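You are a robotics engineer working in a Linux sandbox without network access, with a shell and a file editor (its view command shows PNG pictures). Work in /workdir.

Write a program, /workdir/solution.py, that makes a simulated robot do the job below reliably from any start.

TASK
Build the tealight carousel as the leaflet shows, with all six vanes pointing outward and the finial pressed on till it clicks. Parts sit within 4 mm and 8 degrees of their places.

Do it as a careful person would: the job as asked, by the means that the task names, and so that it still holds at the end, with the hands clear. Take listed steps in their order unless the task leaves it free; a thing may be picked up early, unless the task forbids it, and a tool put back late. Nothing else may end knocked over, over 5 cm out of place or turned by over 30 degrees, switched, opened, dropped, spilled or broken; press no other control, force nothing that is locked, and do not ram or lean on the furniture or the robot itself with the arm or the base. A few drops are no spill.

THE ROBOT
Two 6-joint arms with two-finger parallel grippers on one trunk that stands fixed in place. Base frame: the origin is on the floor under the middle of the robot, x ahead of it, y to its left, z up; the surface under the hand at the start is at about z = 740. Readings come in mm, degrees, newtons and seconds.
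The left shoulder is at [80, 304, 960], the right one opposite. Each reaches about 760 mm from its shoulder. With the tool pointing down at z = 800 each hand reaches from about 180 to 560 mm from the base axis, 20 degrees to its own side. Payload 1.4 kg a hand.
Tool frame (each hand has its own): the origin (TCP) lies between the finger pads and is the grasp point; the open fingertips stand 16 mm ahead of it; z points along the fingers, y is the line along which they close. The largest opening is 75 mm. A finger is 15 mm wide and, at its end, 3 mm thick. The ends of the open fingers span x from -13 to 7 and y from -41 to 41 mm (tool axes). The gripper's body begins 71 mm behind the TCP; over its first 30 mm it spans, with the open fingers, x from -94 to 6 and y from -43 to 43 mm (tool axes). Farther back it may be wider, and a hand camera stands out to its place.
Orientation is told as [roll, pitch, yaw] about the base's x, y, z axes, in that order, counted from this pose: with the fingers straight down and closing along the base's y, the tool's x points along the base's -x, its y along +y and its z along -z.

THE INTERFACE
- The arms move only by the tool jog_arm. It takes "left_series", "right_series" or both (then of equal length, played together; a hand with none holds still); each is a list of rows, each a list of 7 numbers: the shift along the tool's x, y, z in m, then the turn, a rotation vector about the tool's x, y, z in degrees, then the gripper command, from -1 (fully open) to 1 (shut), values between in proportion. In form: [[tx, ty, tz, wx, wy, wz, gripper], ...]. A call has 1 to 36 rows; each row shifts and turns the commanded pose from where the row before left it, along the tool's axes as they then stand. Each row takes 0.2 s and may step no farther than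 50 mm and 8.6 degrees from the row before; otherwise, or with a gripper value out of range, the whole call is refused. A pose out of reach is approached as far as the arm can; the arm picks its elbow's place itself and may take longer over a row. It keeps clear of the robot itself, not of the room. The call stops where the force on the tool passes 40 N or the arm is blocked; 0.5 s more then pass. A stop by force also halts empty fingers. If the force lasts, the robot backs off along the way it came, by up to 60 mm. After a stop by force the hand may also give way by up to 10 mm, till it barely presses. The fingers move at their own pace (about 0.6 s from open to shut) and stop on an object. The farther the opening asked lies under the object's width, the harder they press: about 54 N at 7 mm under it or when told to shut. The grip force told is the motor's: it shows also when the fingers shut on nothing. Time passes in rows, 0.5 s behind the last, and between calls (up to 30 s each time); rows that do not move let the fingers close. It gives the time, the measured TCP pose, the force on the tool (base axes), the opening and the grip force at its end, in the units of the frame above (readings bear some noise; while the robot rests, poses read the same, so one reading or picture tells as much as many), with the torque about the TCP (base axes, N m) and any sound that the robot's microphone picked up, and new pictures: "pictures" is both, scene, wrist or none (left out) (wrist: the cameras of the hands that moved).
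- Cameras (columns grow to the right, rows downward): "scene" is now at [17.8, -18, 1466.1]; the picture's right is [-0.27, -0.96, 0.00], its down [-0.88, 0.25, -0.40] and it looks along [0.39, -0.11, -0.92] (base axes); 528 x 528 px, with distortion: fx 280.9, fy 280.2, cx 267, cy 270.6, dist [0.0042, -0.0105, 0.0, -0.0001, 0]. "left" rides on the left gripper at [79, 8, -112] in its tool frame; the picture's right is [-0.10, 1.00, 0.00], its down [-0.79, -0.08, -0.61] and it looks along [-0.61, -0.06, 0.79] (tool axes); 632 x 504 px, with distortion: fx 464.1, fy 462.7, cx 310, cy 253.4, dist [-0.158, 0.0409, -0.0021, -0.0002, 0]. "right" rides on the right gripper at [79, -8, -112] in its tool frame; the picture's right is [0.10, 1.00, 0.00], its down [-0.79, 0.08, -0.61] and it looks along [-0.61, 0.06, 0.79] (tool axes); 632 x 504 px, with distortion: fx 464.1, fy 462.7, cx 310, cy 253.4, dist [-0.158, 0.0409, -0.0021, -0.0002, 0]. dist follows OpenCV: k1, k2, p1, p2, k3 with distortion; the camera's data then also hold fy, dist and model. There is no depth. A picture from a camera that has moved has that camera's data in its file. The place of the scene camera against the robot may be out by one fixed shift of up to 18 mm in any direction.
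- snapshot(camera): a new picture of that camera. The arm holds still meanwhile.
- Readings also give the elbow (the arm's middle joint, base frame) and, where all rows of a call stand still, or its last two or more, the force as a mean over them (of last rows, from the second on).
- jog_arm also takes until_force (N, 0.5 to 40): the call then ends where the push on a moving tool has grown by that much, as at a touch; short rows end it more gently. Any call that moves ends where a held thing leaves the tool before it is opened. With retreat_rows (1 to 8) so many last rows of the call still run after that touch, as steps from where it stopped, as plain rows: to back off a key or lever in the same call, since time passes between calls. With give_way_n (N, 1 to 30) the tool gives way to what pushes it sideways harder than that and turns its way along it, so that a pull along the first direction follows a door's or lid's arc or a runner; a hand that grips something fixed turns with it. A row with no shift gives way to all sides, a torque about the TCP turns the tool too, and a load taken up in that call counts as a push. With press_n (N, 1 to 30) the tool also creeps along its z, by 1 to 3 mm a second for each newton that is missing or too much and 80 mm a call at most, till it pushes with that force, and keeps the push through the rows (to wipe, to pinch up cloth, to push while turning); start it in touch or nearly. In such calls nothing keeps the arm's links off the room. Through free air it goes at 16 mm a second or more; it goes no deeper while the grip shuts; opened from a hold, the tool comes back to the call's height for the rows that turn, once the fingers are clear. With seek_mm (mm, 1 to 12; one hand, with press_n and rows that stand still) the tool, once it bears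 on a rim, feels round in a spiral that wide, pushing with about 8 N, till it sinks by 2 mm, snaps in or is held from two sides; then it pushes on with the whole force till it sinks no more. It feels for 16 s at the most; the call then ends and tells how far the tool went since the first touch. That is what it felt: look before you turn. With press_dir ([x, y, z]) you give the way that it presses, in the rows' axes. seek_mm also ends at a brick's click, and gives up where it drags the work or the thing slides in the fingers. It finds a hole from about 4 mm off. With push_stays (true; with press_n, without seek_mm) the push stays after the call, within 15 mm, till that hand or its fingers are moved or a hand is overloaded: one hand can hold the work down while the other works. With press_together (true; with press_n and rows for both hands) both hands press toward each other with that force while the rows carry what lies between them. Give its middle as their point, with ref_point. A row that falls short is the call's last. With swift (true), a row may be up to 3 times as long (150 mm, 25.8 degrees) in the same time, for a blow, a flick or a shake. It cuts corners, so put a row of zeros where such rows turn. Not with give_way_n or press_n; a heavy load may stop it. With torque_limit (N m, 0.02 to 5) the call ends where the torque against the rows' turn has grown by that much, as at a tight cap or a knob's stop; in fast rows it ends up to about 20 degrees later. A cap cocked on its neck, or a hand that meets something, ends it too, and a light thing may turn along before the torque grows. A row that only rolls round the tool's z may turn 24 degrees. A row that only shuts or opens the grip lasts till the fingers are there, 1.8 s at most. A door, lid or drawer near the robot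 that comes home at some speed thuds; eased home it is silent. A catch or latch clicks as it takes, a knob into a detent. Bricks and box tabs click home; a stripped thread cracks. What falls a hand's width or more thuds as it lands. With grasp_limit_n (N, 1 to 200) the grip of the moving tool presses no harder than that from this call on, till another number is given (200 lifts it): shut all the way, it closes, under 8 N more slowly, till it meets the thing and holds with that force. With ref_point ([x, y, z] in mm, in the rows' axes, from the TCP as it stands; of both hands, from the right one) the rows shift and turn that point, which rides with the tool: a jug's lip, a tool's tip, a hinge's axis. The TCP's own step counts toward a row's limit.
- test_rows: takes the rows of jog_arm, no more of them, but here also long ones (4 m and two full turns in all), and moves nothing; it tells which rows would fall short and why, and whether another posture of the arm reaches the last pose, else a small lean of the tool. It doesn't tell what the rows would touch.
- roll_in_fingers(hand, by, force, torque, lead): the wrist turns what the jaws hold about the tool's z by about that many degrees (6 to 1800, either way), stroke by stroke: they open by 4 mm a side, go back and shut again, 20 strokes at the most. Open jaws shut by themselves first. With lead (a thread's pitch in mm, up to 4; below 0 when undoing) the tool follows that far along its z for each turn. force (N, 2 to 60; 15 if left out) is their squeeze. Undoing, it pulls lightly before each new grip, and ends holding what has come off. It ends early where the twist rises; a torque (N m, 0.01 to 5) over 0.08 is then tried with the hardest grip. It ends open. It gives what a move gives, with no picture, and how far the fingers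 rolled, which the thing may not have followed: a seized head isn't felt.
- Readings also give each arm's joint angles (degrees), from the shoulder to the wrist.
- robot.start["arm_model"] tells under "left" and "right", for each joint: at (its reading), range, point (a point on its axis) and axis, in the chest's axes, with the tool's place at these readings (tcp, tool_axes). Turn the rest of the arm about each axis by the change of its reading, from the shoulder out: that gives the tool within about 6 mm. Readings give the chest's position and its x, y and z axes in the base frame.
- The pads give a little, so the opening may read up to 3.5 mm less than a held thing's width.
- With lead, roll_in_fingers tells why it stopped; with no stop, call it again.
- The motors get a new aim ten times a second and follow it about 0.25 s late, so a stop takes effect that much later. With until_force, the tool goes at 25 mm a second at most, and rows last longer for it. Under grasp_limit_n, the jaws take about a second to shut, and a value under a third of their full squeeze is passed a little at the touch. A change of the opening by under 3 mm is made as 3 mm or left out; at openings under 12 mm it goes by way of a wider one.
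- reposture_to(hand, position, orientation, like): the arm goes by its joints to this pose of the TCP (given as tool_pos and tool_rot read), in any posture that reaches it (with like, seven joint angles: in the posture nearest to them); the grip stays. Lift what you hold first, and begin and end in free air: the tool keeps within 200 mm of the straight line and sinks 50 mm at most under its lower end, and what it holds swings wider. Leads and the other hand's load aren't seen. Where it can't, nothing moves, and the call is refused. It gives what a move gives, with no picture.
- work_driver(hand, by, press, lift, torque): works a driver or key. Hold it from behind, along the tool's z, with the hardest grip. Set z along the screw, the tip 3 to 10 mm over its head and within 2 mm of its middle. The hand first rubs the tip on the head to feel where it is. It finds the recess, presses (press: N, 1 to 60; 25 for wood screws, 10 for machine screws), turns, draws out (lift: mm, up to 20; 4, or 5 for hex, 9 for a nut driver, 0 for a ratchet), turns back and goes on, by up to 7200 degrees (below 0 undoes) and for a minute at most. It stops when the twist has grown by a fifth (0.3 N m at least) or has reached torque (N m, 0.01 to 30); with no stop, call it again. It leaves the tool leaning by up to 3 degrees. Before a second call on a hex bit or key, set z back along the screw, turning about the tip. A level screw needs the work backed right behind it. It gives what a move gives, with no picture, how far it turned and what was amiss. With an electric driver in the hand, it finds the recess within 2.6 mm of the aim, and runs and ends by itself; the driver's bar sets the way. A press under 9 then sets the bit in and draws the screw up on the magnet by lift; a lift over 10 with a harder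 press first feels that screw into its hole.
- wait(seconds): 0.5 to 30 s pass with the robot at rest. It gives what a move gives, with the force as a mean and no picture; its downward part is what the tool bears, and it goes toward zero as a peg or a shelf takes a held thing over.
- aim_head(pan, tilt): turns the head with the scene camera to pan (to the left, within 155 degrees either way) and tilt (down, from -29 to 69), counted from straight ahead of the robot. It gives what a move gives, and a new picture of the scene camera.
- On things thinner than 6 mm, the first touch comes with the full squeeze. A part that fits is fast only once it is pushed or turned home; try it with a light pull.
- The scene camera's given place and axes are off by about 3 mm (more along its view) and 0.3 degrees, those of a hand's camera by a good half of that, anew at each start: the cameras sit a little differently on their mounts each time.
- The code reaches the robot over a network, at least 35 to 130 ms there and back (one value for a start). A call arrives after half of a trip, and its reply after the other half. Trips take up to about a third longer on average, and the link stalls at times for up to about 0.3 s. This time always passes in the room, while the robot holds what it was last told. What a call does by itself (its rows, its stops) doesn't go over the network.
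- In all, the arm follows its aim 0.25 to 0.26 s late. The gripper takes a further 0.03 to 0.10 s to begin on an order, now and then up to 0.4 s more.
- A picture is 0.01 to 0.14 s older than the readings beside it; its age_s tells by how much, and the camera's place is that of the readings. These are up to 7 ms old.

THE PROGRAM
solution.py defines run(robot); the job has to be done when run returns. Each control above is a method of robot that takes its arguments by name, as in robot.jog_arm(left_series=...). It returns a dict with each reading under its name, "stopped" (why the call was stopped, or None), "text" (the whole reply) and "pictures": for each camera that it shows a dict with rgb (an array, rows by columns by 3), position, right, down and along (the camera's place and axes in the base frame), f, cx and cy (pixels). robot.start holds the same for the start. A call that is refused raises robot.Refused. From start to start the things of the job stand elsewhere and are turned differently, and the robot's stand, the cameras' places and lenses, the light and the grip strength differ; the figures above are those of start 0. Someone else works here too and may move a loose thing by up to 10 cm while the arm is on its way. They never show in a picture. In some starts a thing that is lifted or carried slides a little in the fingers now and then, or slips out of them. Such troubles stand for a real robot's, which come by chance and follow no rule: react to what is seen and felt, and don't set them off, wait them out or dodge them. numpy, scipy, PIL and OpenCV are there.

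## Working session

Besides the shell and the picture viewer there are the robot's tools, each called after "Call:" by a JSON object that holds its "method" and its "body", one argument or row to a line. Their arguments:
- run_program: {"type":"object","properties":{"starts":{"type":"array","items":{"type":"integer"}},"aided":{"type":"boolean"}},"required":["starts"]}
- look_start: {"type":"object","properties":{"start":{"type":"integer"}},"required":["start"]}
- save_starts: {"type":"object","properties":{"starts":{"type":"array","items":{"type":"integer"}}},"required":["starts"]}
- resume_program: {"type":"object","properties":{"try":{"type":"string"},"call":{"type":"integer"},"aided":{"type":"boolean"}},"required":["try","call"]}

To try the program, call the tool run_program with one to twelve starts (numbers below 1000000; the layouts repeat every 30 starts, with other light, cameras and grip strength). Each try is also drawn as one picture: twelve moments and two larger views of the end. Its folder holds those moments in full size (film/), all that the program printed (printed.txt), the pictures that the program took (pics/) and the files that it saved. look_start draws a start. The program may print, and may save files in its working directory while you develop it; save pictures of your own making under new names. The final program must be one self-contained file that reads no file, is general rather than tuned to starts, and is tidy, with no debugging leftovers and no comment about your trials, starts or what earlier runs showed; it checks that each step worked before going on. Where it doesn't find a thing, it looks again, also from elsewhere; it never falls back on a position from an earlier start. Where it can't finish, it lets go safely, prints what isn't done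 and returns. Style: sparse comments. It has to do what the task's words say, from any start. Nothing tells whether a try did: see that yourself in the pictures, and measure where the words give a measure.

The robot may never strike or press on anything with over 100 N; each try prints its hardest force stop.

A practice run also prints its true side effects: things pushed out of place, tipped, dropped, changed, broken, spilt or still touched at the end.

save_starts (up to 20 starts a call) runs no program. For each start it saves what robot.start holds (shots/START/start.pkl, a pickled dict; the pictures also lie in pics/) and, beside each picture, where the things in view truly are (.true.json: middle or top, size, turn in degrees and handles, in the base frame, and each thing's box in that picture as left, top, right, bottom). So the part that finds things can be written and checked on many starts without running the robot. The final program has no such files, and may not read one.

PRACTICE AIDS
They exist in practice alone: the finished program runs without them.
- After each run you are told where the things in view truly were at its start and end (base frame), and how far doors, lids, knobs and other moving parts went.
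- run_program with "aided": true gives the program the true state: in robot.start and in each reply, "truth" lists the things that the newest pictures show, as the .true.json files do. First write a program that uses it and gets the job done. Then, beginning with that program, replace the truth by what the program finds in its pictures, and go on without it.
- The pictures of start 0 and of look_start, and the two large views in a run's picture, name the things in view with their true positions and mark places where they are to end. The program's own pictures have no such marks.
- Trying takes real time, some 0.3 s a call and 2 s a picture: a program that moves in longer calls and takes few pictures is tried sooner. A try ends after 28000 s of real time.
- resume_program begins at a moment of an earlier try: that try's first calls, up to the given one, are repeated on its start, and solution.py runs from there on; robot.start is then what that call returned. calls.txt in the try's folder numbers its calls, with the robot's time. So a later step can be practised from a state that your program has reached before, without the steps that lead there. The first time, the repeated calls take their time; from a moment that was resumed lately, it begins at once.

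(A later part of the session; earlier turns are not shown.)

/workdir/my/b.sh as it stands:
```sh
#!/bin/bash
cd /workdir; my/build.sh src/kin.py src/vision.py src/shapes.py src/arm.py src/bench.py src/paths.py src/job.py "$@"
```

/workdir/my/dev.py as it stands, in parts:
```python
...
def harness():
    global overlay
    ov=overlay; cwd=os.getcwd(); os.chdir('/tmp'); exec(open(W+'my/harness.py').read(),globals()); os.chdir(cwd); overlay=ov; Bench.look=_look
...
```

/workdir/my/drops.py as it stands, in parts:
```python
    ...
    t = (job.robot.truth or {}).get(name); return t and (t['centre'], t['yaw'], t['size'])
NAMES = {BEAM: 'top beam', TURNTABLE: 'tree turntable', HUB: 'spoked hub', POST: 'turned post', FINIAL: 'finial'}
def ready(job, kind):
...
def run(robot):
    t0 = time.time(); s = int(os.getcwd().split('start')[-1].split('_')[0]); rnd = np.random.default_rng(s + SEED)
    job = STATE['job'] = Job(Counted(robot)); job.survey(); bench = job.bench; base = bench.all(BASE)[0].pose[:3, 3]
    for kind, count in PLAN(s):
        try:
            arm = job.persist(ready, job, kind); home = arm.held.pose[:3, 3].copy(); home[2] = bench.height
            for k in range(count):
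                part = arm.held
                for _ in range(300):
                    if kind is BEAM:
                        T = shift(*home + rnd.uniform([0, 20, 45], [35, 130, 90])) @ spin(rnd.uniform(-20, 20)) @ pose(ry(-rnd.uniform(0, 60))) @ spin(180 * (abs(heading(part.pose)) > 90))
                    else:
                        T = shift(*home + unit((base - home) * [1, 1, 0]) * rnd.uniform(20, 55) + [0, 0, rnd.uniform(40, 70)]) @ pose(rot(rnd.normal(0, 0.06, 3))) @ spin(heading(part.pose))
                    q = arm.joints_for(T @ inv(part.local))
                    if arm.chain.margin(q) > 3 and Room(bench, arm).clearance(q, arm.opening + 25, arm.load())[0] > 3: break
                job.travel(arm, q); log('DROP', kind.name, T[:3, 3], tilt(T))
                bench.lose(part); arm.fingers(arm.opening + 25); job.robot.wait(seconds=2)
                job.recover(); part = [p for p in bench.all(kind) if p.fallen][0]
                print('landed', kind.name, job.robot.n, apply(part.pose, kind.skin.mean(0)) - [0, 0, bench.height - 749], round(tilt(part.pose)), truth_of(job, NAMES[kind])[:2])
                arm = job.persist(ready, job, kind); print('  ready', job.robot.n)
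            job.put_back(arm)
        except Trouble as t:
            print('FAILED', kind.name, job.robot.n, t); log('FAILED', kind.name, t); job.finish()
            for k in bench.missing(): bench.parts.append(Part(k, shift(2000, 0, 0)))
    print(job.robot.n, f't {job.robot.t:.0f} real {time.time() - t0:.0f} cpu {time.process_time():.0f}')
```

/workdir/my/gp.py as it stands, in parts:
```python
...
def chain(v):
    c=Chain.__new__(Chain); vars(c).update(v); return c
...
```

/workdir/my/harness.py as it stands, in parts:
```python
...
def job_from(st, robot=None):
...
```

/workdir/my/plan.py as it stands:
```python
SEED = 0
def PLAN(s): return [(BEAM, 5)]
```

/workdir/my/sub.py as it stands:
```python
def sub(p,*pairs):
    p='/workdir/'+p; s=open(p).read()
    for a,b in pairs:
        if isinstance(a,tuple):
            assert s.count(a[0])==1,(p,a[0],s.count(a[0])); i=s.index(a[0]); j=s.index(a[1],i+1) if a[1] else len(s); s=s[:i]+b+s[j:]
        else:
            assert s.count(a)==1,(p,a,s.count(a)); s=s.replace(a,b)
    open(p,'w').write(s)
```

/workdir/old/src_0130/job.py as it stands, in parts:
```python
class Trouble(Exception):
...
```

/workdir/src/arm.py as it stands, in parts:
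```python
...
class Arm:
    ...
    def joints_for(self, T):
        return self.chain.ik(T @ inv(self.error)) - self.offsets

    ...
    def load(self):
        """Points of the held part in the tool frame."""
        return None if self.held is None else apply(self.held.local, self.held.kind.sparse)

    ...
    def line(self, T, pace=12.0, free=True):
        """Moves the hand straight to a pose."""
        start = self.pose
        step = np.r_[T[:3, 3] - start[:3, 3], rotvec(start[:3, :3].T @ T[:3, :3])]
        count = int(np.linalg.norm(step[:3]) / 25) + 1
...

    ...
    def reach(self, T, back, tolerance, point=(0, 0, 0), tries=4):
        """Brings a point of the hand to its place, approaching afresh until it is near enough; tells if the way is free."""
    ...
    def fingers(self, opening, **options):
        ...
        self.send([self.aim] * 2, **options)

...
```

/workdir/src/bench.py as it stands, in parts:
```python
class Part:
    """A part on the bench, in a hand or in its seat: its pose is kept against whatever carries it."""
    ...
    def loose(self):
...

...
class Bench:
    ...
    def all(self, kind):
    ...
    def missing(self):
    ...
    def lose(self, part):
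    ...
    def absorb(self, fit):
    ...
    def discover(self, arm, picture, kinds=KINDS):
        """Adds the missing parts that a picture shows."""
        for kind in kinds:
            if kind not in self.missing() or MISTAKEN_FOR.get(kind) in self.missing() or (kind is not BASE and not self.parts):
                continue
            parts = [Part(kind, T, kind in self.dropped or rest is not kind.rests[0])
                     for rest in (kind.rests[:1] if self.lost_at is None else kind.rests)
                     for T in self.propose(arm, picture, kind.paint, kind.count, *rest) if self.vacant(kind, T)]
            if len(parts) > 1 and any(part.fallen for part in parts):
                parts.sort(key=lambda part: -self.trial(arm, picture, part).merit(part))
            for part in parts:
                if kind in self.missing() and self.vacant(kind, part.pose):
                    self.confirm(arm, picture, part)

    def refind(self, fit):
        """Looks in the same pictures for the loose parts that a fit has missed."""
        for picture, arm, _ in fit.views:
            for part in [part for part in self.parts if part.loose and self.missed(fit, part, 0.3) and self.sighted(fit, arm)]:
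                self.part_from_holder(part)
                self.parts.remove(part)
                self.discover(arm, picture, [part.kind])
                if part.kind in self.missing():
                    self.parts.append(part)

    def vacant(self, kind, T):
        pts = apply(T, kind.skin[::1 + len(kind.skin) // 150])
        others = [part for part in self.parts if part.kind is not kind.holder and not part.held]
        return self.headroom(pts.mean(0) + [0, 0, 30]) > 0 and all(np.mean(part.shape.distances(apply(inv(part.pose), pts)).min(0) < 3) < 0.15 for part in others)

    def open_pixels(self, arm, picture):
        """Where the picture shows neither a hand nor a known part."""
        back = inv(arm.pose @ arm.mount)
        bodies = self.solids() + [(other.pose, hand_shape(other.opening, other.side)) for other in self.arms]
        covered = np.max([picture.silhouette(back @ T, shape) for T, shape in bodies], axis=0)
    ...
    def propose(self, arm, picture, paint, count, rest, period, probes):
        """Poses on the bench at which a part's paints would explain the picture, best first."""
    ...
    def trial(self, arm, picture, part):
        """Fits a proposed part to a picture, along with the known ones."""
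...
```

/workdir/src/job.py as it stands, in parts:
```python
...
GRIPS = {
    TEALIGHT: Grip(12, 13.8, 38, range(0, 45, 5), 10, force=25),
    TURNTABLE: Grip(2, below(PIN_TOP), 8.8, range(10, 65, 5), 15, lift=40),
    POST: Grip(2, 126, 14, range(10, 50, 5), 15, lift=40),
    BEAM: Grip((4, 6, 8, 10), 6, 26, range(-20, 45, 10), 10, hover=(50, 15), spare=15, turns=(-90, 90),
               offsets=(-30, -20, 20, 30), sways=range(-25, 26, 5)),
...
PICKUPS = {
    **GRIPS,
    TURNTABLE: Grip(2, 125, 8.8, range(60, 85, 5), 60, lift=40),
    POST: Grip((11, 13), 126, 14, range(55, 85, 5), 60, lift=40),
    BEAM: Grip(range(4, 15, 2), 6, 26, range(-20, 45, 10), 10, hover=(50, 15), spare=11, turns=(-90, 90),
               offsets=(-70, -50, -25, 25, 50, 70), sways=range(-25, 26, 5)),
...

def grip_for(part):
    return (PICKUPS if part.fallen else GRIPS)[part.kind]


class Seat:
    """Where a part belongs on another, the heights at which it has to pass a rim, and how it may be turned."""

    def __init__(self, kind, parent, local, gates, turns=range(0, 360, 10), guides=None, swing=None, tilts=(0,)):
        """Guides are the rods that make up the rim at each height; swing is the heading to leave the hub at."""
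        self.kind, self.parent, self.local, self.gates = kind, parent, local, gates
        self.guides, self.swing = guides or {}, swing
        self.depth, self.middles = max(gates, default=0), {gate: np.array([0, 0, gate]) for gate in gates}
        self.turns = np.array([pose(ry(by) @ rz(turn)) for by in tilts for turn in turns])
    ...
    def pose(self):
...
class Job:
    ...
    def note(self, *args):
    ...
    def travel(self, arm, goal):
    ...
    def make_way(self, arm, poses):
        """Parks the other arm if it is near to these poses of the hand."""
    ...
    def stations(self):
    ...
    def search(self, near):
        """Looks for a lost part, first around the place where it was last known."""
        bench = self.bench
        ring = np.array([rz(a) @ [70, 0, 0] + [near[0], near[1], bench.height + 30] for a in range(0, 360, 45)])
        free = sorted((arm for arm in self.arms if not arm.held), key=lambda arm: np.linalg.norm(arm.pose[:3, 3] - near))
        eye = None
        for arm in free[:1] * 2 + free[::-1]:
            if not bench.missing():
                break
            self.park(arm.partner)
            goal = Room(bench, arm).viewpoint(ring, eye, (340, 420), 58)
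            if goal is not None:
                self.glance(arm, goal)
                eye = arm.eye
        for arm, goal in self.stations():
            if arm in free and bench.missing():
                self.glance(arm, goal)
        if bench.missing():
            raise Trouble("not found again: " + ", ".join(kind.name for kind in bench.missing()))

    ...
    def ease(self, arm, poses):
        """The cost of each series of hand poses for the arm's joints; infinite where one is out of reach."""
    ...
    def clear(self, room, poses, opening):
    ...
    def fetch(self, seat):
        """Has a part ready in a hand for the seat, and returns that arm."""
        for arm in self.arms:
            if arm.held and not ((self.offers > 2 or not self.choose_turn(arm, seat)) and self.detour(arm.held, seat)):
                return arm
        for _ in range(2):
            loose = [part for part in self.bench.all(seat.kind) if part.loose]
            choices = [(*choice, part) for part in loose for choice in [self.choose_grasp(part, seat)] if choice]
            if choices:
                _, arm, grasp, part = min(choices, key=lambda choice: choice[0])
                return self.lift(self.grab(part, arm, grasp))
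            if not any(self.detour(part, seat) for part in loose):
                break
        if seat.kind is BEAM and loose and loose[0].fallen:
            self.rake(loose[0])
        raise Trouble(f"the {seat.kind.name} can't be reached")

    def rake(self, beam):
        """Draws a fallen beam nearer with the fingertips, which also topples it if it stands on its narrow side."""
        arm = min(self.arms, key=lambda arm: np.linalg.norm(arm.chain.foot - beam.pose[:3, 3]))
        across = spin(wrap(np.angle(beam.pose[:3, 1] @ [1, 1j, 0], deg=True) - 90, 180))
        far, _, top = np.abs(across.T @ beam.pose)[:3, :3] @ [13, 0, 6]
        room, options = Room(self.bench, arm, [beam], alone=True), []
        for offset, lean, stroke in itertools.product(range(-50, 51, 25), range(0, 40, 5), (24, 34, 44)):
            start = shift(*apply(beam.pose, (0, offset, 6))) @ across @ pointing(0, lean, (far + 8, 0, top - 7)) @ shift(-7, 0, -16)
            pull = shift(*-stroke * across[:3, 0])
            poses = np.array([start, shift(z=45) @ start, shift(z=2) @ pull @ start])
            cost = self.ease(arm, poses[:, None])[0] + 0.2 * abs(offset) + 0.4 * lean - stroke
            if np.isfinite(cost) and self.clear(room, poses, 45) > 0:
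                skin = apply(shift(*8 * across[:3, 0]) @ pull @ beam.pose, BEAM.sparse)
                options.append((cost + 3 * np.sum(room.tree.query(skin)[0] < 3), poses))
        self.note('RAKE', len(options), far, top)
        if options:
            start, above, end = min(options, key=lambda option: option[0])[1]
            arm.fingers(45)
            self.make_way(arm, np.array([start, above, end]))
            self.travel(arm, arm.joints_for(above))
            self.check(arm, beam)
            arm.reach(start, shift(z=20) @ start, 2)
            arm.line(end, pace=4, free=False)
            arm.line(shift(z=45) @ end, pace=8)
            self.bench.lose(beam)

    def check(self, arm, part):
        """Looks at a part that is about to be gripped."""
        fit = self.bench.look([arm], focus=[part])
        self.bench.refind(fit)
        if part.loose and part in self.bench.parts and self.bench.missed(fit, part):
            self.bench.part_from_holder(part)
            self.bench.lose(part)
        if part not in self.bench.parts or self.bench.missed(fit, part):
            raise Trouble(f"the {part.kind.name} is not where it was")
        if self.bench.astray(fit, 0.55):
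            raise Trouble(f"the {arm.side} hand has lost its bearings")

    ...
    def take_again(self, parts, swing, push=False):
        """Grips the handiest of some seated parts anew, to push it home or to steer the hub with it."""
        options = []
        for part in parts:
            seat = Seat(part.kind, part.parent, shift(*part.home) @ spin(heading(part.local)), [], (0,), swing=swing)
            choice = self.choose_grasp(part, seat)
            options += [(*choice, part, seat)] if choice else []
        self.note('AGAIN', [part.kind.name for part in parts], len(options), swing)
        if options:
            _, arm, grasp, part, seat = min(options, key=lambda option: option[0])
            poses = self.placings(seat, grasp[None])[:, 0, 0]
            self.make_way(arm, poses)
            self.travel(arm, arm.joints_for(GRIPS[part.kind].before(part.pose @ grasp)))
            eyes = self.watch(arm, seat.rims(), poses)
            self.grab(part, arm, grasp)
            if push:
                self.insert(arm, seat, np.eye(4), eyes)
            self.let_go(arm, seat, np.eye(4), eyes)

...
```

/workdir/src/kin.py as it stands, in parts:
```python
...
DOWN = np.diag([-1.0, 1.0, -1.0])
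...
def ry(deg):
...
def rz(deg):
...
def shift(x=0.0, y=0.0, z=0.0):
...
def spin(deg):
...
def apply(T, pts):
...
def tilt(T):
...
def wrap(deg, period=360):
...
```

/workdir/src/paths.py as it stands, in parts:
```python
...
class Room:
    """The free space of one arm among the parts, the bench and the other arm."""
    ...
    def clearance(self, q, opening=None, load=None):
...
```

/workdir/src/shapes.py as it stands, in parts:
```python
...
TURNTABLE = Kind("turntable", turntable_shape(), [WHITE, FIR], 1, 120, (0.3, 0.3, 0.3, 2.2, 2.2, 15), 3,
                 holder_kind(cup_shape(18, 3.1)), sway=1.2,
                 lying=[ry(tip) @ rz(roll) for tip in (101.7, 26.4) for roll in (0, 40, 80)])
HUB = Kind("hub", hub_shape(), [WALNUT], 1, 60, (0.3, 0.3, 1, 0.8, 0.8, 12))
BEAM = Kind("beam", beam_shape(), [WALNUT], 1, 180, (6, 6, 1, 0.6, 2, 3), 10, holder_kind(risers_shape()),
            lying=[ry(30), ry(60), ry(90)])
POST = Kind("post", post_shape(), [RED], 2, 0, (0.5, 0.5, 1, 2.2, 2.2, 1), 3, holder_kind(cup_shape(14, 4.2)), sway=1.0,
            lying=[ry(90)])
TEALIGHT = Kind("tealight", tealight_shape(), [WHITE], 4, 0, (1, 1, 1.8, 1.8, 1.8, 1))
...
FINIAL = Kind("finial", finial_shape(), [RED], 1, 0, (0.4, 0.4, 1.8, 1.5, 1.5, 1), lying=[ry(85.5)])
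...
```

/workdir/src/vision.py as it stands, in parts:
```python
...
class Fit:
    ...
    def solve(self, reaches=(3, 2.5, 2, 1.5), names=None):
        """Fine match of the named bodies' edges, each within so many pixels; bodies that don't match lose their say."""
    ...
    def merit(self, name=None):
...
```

```bash
cd /workdir; cat > /tmp/e4.py <<'EOF'
exec(open('/workdir/my/sub.py').read())
sub('src/job.py',
 (('    def rake(self, beam):', '    def check(self'), '''    def rake(self, beam):
        """Draws a fallen beam nearer with the shut fingers: by an end if it lies flat, else by the middle to topple it."""
        arm = min(self.arms, key=lambda arm: np.linalg.norm(arm.chain.foot - beam.pose[:3, 3]))
        across = spin(wrap(np.angle(beam.pose[:3, 1] @ [1, 1j, 0], deg=True) - 90, 180))
        far, _, top = np.abs(across.T @ beam.pose)[:3, :3] @ [13, 0, 6]
        room, options = Room(self.bench, arm, [beam], alone=True), []
        offsets = (-25, 0, 25) if top > 9 else (-80, -60, 60, 80)
        for offset, lean, turn, stroke in itertools.product(offsets, range(0, 50, 5), (-90, 90), (22, 32, 42)):
            tip = pose(ry(-lean) @ rz(turn) @ DOWN, (far + 7 + 0.17 * lean, 0, top - 7))
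            start = shift(*apply(beam.pose, (0, offset, 6))) @ across @ tip @ shift(z=-16)
            poses = np.array([start, shift(z=45) @ start, shift(*-stroke * across[:3, 0]) @ start])
            cost = self.ease(arm, poses[:, None])[0] + 0.4 * lean - stroke + 2 * self.attempt * self.random.random()
            if np.isfinite(cost) and self.clear(room, poses, 0) > 0:
                options.append((cost, poses))
        self.note('RAKE', len(options), far, top)
        if options:
            start, above, end = min(options, key=lambda option: option[0])[1]
            self.make_way(arm, np.array([start, above, end]))
            arm.fingers(0)
            self.travel(arm, arm.joints_for(above))
            self.check(arm, beam)
            arm.reach(start, shift(z=20) @ start, 2)
            arm.line(shift(z=2) @ end, pace=4, free=False)
            arm.line(shift(z=45) @ end, pace=8)
            self.bench.lose(beam)

'''))
EOF
python3 /tmp/e4.py
cat > /tmp/r2.py <<'EOF'
exec(open('/workdir/my/dev.py').read()); harness()
class Stop(Exception): pass
for run,n in (('040_start23',66),('040_start11',70),('040_start9',34),('040_start16',144)):
    job=job_from(pickle.load(open(W+f'runs/{run}/state_{n}.pkl','rb'))); b=job.bench
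    def mw(arm,poses): print(arm.side,[apply(T,(0,0,16)).round() for T in poses], tilt(poses[0]@pose(DOWN))); raise Stop
    job.make_way=mw; job.note=lambda *a: print(run,*a)
    try: job.rake(b.all(BEAM)[0])
    except Stop: pass
EOF
python3 /tmp/r2.py
```

```text
040_start23 RAKE 71 13.058858234021514 6.128332806432582
right [array([ 645., -334.,  753.]), array([ 645., -334.,  798.]), array([ 603., -340.,  753.])] 19.999999999999993
040_start11 RAKE 77 13.101953718794029 6.223047533986875
right [array([ 622., -304.,  751.]), array([ 622., -304.,  796.]), array([ 582., -316.,  751.])] 19.999999999999993
040_start9 RAKE 57 13.149568604968596 13.681567841171105
right [array([ 698., -363.,  766.]), array([ 698., -363.,  811.]), array([ 657., -368.,  766.])] 35.0
040_start16 RAKE 0 13.011171472932991 6.023817407845086
```

```bash
cd /workdir; my/b.sh my/harness.py my/plan.py my/carry.py my/drops.py
```

```text
(no output)
```

Call:
{"method": "run_program", "body": {
  "starts": [11,9,23],
  "aided": true
}}

```text
start 11: the program ran to its end; ended at 428 s after 126 calls; force stops 0; side effects: none; picture: runs/041_start11/film.png
truly, at the start (base frame, mm): carousel base middle [460.0, -205.0, 763.0], turned -90.0 degrees; tree turntable middle [480.0, 125.0, 871.0], turned -90.0 degrees; tealight middle [320.0, -40.0, 757.0], turned -90.0 degrees; tealight middle [320.0, 32.0, 757.0], turned -90.0 degrees; tealight middle [392.0, -40.0, 757.0], turned -90.0 degrees; tealight middle [392.0, 32.0, 757.0], turned -90.0 degrees; turned post middle [325.0, 105.0, 836.0], turned -90.0 degrees; turned post middle [325.0, 165.0, 836.0], turned -90.0 degrees; top beam middle [585.0, -465.0, 765.0], turned -90.0 degrees; spoked hub middle [510.0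, -10.0, 767.0], turned -80.0 degrees; fan vane middle [347.0, -385.0, 769.0], turned 0.0 degrees; fan vane middle [347.0, -465.0, 769.0], turned 0.0 degrees; fan vane middle [347.0, -545.0, 769.0], turned 0.0 degrees; fan vane middle [472.0, -385.0, 769.0], turned 0.0 degrees; fan vane middle [472.0, -465.0, 769.0], turned 0.0 degrees; fan vane middle [472.0, -545.0, 769.0], turned 0.0 degrees
truly, at the end (base frame, mm): carousel base middle [460.0, -205.0, 763.0], turned -90.0 degrees; tree turntable middle [480.0, 125.0, 871.0], turned -90.0 degrees; tealight middle [320.0, -40.0, 757.0], turned -90.0 degrees; tealight middle [320.0, 32.0, 757.0], turned -90.0 degrees; tealight middle [392.0, -40.0, 757.0], turned -90.0 degrees; tealight middle [392.0, 32.0, 757.0], turned -90.0 degrees; turned post middle [325.0, 105.0, 836.0], turned -90.0 degrees; turned post middle [325.0, 165.0, 836.0], turned -90.0 degrees; top beam middle [609.0, -376.0, 755.0], turned -63.0 degrees; spoked hub middle [510.0, -10.0, 767.0], turned -80.0 degrees; fan vane middle [347.0, -385.0, 769.0], turned 0.0 degrees; fan vane middle [347.0, -465.0, 769.0], turned 0.0 degrees; fan vane middle [347.0, -545.0, 769.0], turned 0.0 degrees; fan vane middle [472.0, -385.0, 769.0], turned 0.0 degrees; fan vane middle [472.0, -465.0, 769.0], turned 0.0 degrees; fan vane middle [472.0, -545.0, 769.0], turned 0.0 degrees
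landed beam 41 [ 586.82 -388.    760.29] 5 ([582.0, -388.0, 763.0], -108.0)
  ready 52
landed beam 58 [ 595.6  -392.28  760.48] 5 ([591.0, -392.0, 763.0], -100.0)
  ready 71
landed beam 77 [ 619.05 -370.79  748.33] 3 ([612.0, -374.0, 755.0], -71.0)
RAKE 77 47 13.188800202905215 6.416890373830872
TROUBLE 86 the beam can't be reached
RAKE 91 3 13.141752938845173 6.3119988231510895
TROUBLE 97 the beam can't be reached
RAKE 101 12 13.135023572847542 6.2968802248238
TROUBLE 109 the beam can't be reached
RAKE 113 12 13.103808278165886 6.226497647390745
TROUBLE 121 the beam can't be reached
RAKE 125 0 13.136158106116369 6.296139830731083
TROUBLE 125 the beam can't be reached
RAKE 125 0 13.136158106116369 6.296139830731083
TROUBLE 125 the beam can't be reached
RAKE 125 0 13.136158106116369 6.296139830731083
TROUBLE 125 the beam can't be reached
RAKE 125 0 13.136158106116369 6.296139830731083
TROUBLE 125 the beam can't be reached
RAKE 125 0 13.136158106116369 6.296139830731083
TROUBLE 125 the beam can't be reached
FAILED beam 125 the beam can't be reached
126 t 428 real 419 cpu 107

start 9: the program ran to its end; ended at 140 s after 43 calls; force stops 0; side effects: none; picture: runs/041_start9/film.png
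truly, at the start (base frame, mm): carousel base middle [517.0, -187.0, 763.0], turned -89.0 degrees; tree turntable middle [533.0, 144.0, 871.0], turned -89.0 degrees; tealight middle [375.0, -23.0, 757.0], turned -89.0 degrees; tealight middle [374.0, 49.0, 757.0], turned -89.0 degrees; tealight middle [447.0, -22.0, 757.0], turned -89.0 degrees; tealight middle [446.0, 50.0, 757.0], turned -89.0 degrees; turned post middle [379.0, 122.0, 836.0], turned -89.0 degrees; turned post middle [378.0, 182.0, 836.0], turned -89.0 degrees; top beam middle [644.0, -445.0, 765.0], turned -89.0 degrees; spoked hub middle [565.0, 9.0, 767.0], turned -79.0 degrees; fan vane middle [405.0, -368.0, 769.0], turned 1.0 degrees; fan vane middle [406.0, -448.0, 769.0], turned 1.0 degrees; fan vane middle [407.0, -528.0, 769.0], turned 1.0 degrees; fan vane middle [530.0, -366.0, 769.0], turned 1.0 degrees; fan vane middle [531.0, -446.0, 769.0], turned 1.0 degrees; fan vane middle [532.0, -526.0, 769.0], turned 1.0 degrees
truly, at the end (base frame, mm): carousel base middle [517.0, -187.0, 763.0], turned -89.0 degrees; tree turntable middle [533.0, 144.0, 871.0], turned -89.0 degrees; tealight middle [375.0, -23.0, 757.0], turned -89.0 degrees; tealight middle [374.0, 49.0, 757.0], turned -89.0 degrees; tealight middle [447.0, -22.0, 757.0], turned -89.0 degrees; tealight middle [446.0, 50.0, 757.0], turned -89.0 degrees; turned post middle [379.0, 122.0, 836.0], turned -89.0 degrees; turned post middle [378.0, 182.0, 836.0], turned -89.0 degrees; top beam middle [670.0, -391.0, 762.0], turned -50.0 degrees; spoked hub middle [565.0, 9.0, 767.0], turned -79.0 degrees; fan vane middle [405.0, -368.0, 769.0], turned 1.0 degrees; fan vane middle [406.0, -448.0, 769.0], turned 1.0 degrees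; fan vane middle [407.0, -528.0, 769.0], turned 1.0 degrees; fan vane middle [530.0, -366.0, 769.0], turned 1.0 degrees; fan vane middle [531.0, -446.0, 769.0], turned 1.0 degrees; fan vane middle [532.0, -526.0, 769.0], turned 1.0 degrees
landed beam 30 [ 680.01 -390.8   761.83] 92 ([678.0, -392.0, 762.0], -82.0)
RAKE 30 57 6.420434246775718 13.187871278623676
TROUBLE 38 the beam can't be reached
RAKE 42 0 13.668848118724988 13.166271068617956
TROUBLE 42 the beam can't be reached
RAKE 42 0 13.668848118724988 13.166271068617956
TROUBLE 42 the beam can't be reached
RAKE 42 0 13.668848118724988 13.166271068617956
TROUBLE 42 the beam can't be reached
RAKE 42 0 13.668848118724988 13.166271068617956
TROUBLE 42 the beam can't be reached
RAKE 42 0 13.668848118724988 13.166271068617956
TROUBLE 42 the beam can't be reached
RAKE 42 0 13.668848118724988 13.166271068617956
TROUBLE 42 the beam can't be reached
RAKE 42 0 13.668848118724988 13.166271068617956
TROUBLE 42 the beam can't be reached
RAKE 42 0 13.668848118724988 13.166271068617956
TROUBLE 42 the beam can't be reached
FAILED beam 42 the beam can't be reached
43 t 140 real 128 cpu 40

start 23: the program ran to its end; ended at 836 s after 253 calls; force stops 0; side effects: none; picture: runs/041_start23/film.png
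truly, at the start (base frame, mm): carousel base middle [469.0, -198.0, 763.0], turned -90.0 degrees; tree turntable middle [488.0, 132.0, 871.0], turned -90.0 degrees; tealight middle [329.0, -34.0, 757.0], turned -90.0 degrees; tealight middle [328.0, 38.0, 757.0], turned -90.0 degrees; tealight middle [401.0, -34.0, 757.0], turned -90.0 degrees; tealight middle [400.0, 38.0, 757.0], turned -90.0 degrees; turned post middle [333.0, 111.0, 836.0], turned -90.0 degrees; turned post middle [333.0, 171.0, 836.0], turned -90.0 degrees; top beam middle [595.0, -458.0, 765.0], turned -90.0 degrees; spoked hub middle [518.0, -3.0, 767.0], turned -80.0 degrees; fan vane middle [357.0, -379.0, 769.0], turned 0.0 degrees; fan vane middle [357.0, -459.0, 769.0], turned 0.0 degrees; fan vane middle [357.0, -539.0, 769.0], turned 0.0 degrees; fan vane middle [482.0, -378.0, 769.0], turned 0.0 degrees; fan vane middle [482.0, -458.0, 769.0], turned 0.0 degrees; fan vane middle [482.0, -538.0, 769.0], turned 0.0 degrees
truly, at the end (base frame, mm): carousel base middle [469.0, -198.0, 763.0], turned -90.0 degrees; tree turntable middle [488.0, 132.0, 871.0], turned -90.0 degrees; tealight middle [328.0, -34.0, 757.0], turned -90.0 degrees; tealight middle [328.0, 38.0, 757.0], turned -90.0 degrees; tealight middle [400.0, -34.0, 757.0], turned -90.0 degrees; tealight middle [400.0, 38.0, 757.0], turned -90.0 degrees; turned post middle [333.0, 111.0, 836.0], turned -90.0 degrees; turned post middle [333.0, 171.0, 836.0], turned -90.0 degrees; top beam middle [561.0, -356.0, 762.0], turned -114.0 degrees; spoked hub middle [518.0, -3.0, 767.0], turned -80.0 degrees; fan vane middle [356.0, -379.0, 769.0], turned 0.0 degrees; fan vane middle [357.0, -459.0, 769.0], turned 0.0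 degrees; fan vane middle [357.0, -539.0, 769.0], turned 0.0 degrees; fan vane middle [481.0, -378.0, 769.0], turned 0.0 degrees; fan vane middle [482.0, -458.0, 769.0], turned 0.0 degrees; fan vane middle [482.0, -538.0, 769.0], turned 0.0 degrees
landed beam 30 [ 619.48 -369.68  758.75] 4 ([618.0, -365.0, 762.0], -107.0)
  ready 41
landed beam 47 [ 601.91 -403.26  760.13] 5 ([599.0, -399.0, 765.0], -92.0)
  ready 60
landed beam 66 [ 635.17 -382.38  753.49] 1 ([634.0, -378.0, 755.0], -85.0)
RAKE 66 117 13.070628265699202 6.154581019310098
TROUBLE 74 the beam can't be reached
  ready 135
landed beam 142 [ 605.47 -362.8   765.27] 91 ([602.0, -360.0, 769.0], -80.0)
RAKE 142 126 6.13996987983362 13.04431800550216
TROUBLE 150 the beam can't be reached
RAKE 154 154 11.272176679433375 14.258189559126745
TROUBLE 162 the beam can't be reached
RAKE 167 112 11.394674368417203 14.285587299820188
TROUBLE 176 the beam can't be reached
RAKE 181 113 6.03378668326254 13.003123555034962
TROUBLE 189 the beam can't be reached
RAKE 194 108 6.0448292641327 12.993413917571589
TROUBLE 202 the beam can't be reached
RAKE 206 120 11.614386875474068 14.270233092155378
TROUBLE 213 the beam can't be reached
RAKE 218 114 6.037829611217545 13.01562114812912
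TROUBLE 226 the beam can't be reached
RAKE 231 115 6.058061493822526 13.020553158355693
TROUBLE 239 the beam can't be reached
RAKE 244 107 6.060289986929914 13.015635800161586
TROUBLE 251 the beam can't be reached
FAILED beam 251 the beam can't be reached
253 t 836 real 771 cpu 198
```

```bash
cd /workdir; cat > /tmp/e5.py <<'EOF'
exec(open('/workdir/my/sub.py').read())
sub('src/job.py',
 ("""            self.rake(loose[0])
""", """            (self.rake if tilt(loose[0].pose) % 180 < 20 else self.tip_over)(loose[0])
"""),
 (('    def rake(self, beam):', '    def check(self'), '''    def rake(self, beam):
        """Draws one end of a fallen beam nearer with the shut fingers."""
        options = []
        for offset, sway, turn, stroke in itertools.product((-80, -60, 60, 80), range(0, 50, 5), (-90, 90), (22, 32, 42)):
            start, end = (astride(beam.pose, (x + 0.17 * sway, offset, 5), sway, turn) for x in (20, 20 - stroke))
            options.append((0.4 * sway - stroke, [start, shift(z=45) @ start, shift(z=2) @ end, shift(z=45) @ end]))
        arm, (_, _, end, away) = self.reach_for(beam, options, 0)
        arm.line(end, pace=4, free=False)
        arm.line(away, pace=8)
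        self.bench.lose(beam)

    def tip_over(self, beam):
        """Pinches a beam that has fallen on edge, and sets it on its risers so far aslant that it tips flat."""
        options, risers = [], self.bench.all(BEAM.holder)[0].pose
        for offset, sway, turn, depth in itertools.product((-70, -25, 0, 25, 70), range(10, 50, 5), (-90, 90), (0, 3, 6)):
            start = astride(beam.pose @ shift(z=6), (0, offset, 0), sway, turn) @ shift(z=depth)
            end = astride(risers, (0, offset, 17), 38, turn) @ shift(z=depth)
            poses = [start, shift(z=20) @ start @ shift(z=-25), shift(z=45) @ start, shift(z=35) @ end, end]
            options.append((0.2 * abs(offset) + 0.3 * abs(sway - 25) - 3 * depth, poses))
        arm, (_, _, up, over, end) = self.reach_for(beam, options, 38)
        arm.fingers(0)
        for goal in (up, over, end):
            arm.line(goal, pace=6)
        arm.fingers(38)
        arm.line(shift(z=20) @ end @ shift(z=-35), pace=8)
        self.bench.lose(beam)

    def reach_for(self, part, options, opening):
        """Picks the best of some costed series of hand poses, and goes by way of its second pose to its first."""
        arm = min(self.arms, key=lambda arm: np.linalg.norm(arm.chain.foot - part.pose[:3, 3]))
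        room, series = Room(self.bench, arm, [part], alone=True), np.array([poses for _, poses in options])
        costs = self.ease(arm, series.swapaxes(0, 1)) + [cost + 2 * self.attempt * self.random.random() for cost, _ in options]
        self.note('RAKE', np.isfinite(costs).sum(), tilt(part.pose))
        for poses in series[np.argsort(costs)[:np.isfinite(costs).sum()]]:
            if room.clearance(arm.joints_for(poses), opening).min() > 0:
                self.make_way(arm, poses)
                arm.fingers(opening)
                self.travel(arm, arm.joints_for(poses[1]))
                before = part.pose[:3, 3]
                self.check(arm, part)
                start, back = shift(*part.pose[:3, 3] - before) @ poses[:2]
                arm.reach(start, back, 2)
                return arm, poses
        raise Trouble(f"the {part.kind.name} is out of reach")

'''),
 ('''def grip_for(part):''', '''def astride(beam, tip, sway, turn):
    """A hand pose that closes across a beam; the fingertips' place is told in level axes, with x away from the robot."""
    across = spin(wrap(np.angle(beam[:3, 1] @ [1, 1j, 0], deg=True) - 90, 180))
    slope = np.linalg.solve((across.T @ beam)[:2, :2].T @ [[0, 0], [0, 1]] + [[1, 0], [0, 0]], [0, 0])
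    return shift(*beam[:3, 3]) @ across @ pose(ry(-sway) @ rz(turn) @ DOWN, tip) @ shift(z=-16)


def grip_for(part):'''))
sub('src/job.py', (("    slope = np.linalg.solve((across.T", "    return shift(*beam[:3, 3]) @ across"), ""))
sub('src/bench.py',
 ("""            self.parts.append(part)
            self.absorb(fit)
""", """            self.parts.append(part)
            self.absorb(fit)
            if part.fallen:
                self.ground(part, arm.eye)

    def ground(self, part, eye):
        \"\"\"Brings a part that seems sunk in the bench nearer along the line of sight.\"\"\"
        sight = eye - part.pose[:3, 3]
        sunk = max(self.height - apply(part.pose, part.kind.skin)[:, 2].min(), 0)
        part.local = part.rest = shift(*sight * sunk / sight[2]) @ part.local
"""))
EOF
python3 /tmp/e5.py; grep -n "def astride" -A6 src/job.py; sed -n 1,58p src/kin.py
```

```text
48:def astride(beam, tip, sway, turn):
49-    """A hand pose that closes across a beam; the fingertips' place is told in level axes, with x away from the robot."""
50-    across = spin(wrap(np.angle(beam[:3, 1] @ [1, 1j, 0], deg=True) - 90, 180))
51-    return shift(*beam[:3, 3]) @ across @ pose(ry(-sway) @ rz(turn) @ DOWN, tip) @ shift(z=-16)
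52-
53-
54-def grip_for(part):
"""Builds the tealight carousel: finds the parts with the hand cameras, then fits them together by sight and touch."""
import contextlib
import itertools
import math
from functools import cached_property

import cv2
import numpy as np
from scipy.sparse.csgraph import dijkstra
from scipy.spatial import ConvexHull, cKDTree
from scipy.spatial.distance import cdist
from scipy.spatial.transform import Rotation

DOWN = np.diag([-1.0, 1.0, -1.0])


def unit(v):
    v = np.asarray(v, float)
    return v / max(np.linalg.norm(v), 1e-12)


def rot(vec):
    return cv2.Rodrigues(np.asarray(vec, float))[0]


def rotvec(R):
    return Rotation.from_matrix(R).as_rotvec()


def rx(deg):
    return rot([math.radians(deg), 0, 0])


def ry(deg):
    return rot([0, math.radians(deg), 0])


def rz(deg):
    return rot([0, 0, math.radians(deg)])


def pose(R=None, p=(0, 0, 0)):
    T = np.eye(4)
    if R is not None:
        T[:3, :3] = R
    T[:3, 3] = p
    return T


def shift(x=0.0, y=0.0, z=0.0):
    return pose(None, (x, y, z))


def spin(deg):
    return pose(rz(deg))


def inv(T):
```

```bash
cd /workdir; cat > /tmp/e6.py <<'EOF'
exec(open('/workdir/my/sub.py').read())
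sub('src/job.py',
 (('def astride(', 'class Seat'), '''def grip_for(part):
    lying = part.fallen and (part.kind is BEAM or tilt(part.pose) > 15)
    return (PICKUPS if lying else GRIPS)[part.kind]


def astride(beam, offset, tip, sway, turn):
    """A hand pose that closes across a beam, with the fingertips so far beyond and above a point of its axis."""
    along = beam[:3, 1] * np.sign(beam[1, 1])
    across = pose(rz(math.degrees(math.atan2(-along[0], along[1]))), beam[:3, 3] + offset * along)
    return across @ pose(ry(-sway) @ rz(turn) @ DOWN, (tip[0], 0, tip[1])) @ shift(z=-16)


'''),
 ("astride(beam.pose, (x + 0.17 * sway, offset, 5), sway, turn)", "astride(beam.pose, offset, (x + 0.17 * sway, 5), sway, turn)"),
 ("astride(beam.pose @ shift(z=6), (0, offset, 0), sway, turn)", "astride(beam.pose @ shift(z=6), offset, (0, 0), sway, turn)"),
 ("astride(risers, (0, offset, 17), 38, turn)", "astride(risers, offset, (0, 17), 38, turn)"),
 ("""        if seat.kind is BEAM and loose and loose[0].fallen:
            (self.rake if tilt(loose[0].pose) % 180 < 20 else self.tip_over)(loose[0])
""", """        if seat.kind is BEAM and loose and self.bench.all(BEAM.holder):
            (self.rake if tilt(loose[0].pose) < 20 else self.tip_over)(loose[0])
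"""),
 ("""        for arm, goal in self.stations():
            if arm in free and bench.missing():""", """        bench.dropped.update(bench.missing())
        for arm, goal in self.stations():
            if arm in free and bench.missing():"""))
sub('src/bench.py',
 (("            parts = [Part(kind, T, kind in self.dropped or", "            for part in parts:\n                if kind in self.missing() and"),
  '''            fallen = kind in self.dropped
            parts = [Part(kind, T, fallen) for rest in (kind.rests if fallen else kind.rests[:1])
                     for T in self.propose(arm, picture, kind.paint, kind.count, *rest) if self.vacant(kind, T)]
            if fallen:
                parts.sort(key=lambda part: -self.trial(arm, picture, part).merit(part))
'''))
EOF
python3 /tmp/e6.py
cat > my/plan.py <<'EOF'
SEED = 0
def PLAN(s): return [(BEAM, 5)] if s in (9, 11, 23, 16) else [(FINIAL, 2), (HUB, 2), (TEALIGHT, 1), (POST, 2), (TURNTABLE, 1)]
EOF
sed -i "s/FINIAL: 'finial'}/FINIAL: 'finial', TEALIGHT: 'tealight'}/; s/truth_of(job, NAMES\[kind\])\[:2\])/(truth_of(job, NAMES[kind]) or ())[:2])/" my/drops.py
my/b.sh my/harness.py my/plan.py my/carry.py my/drops.py
```

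```text
(no output)
```

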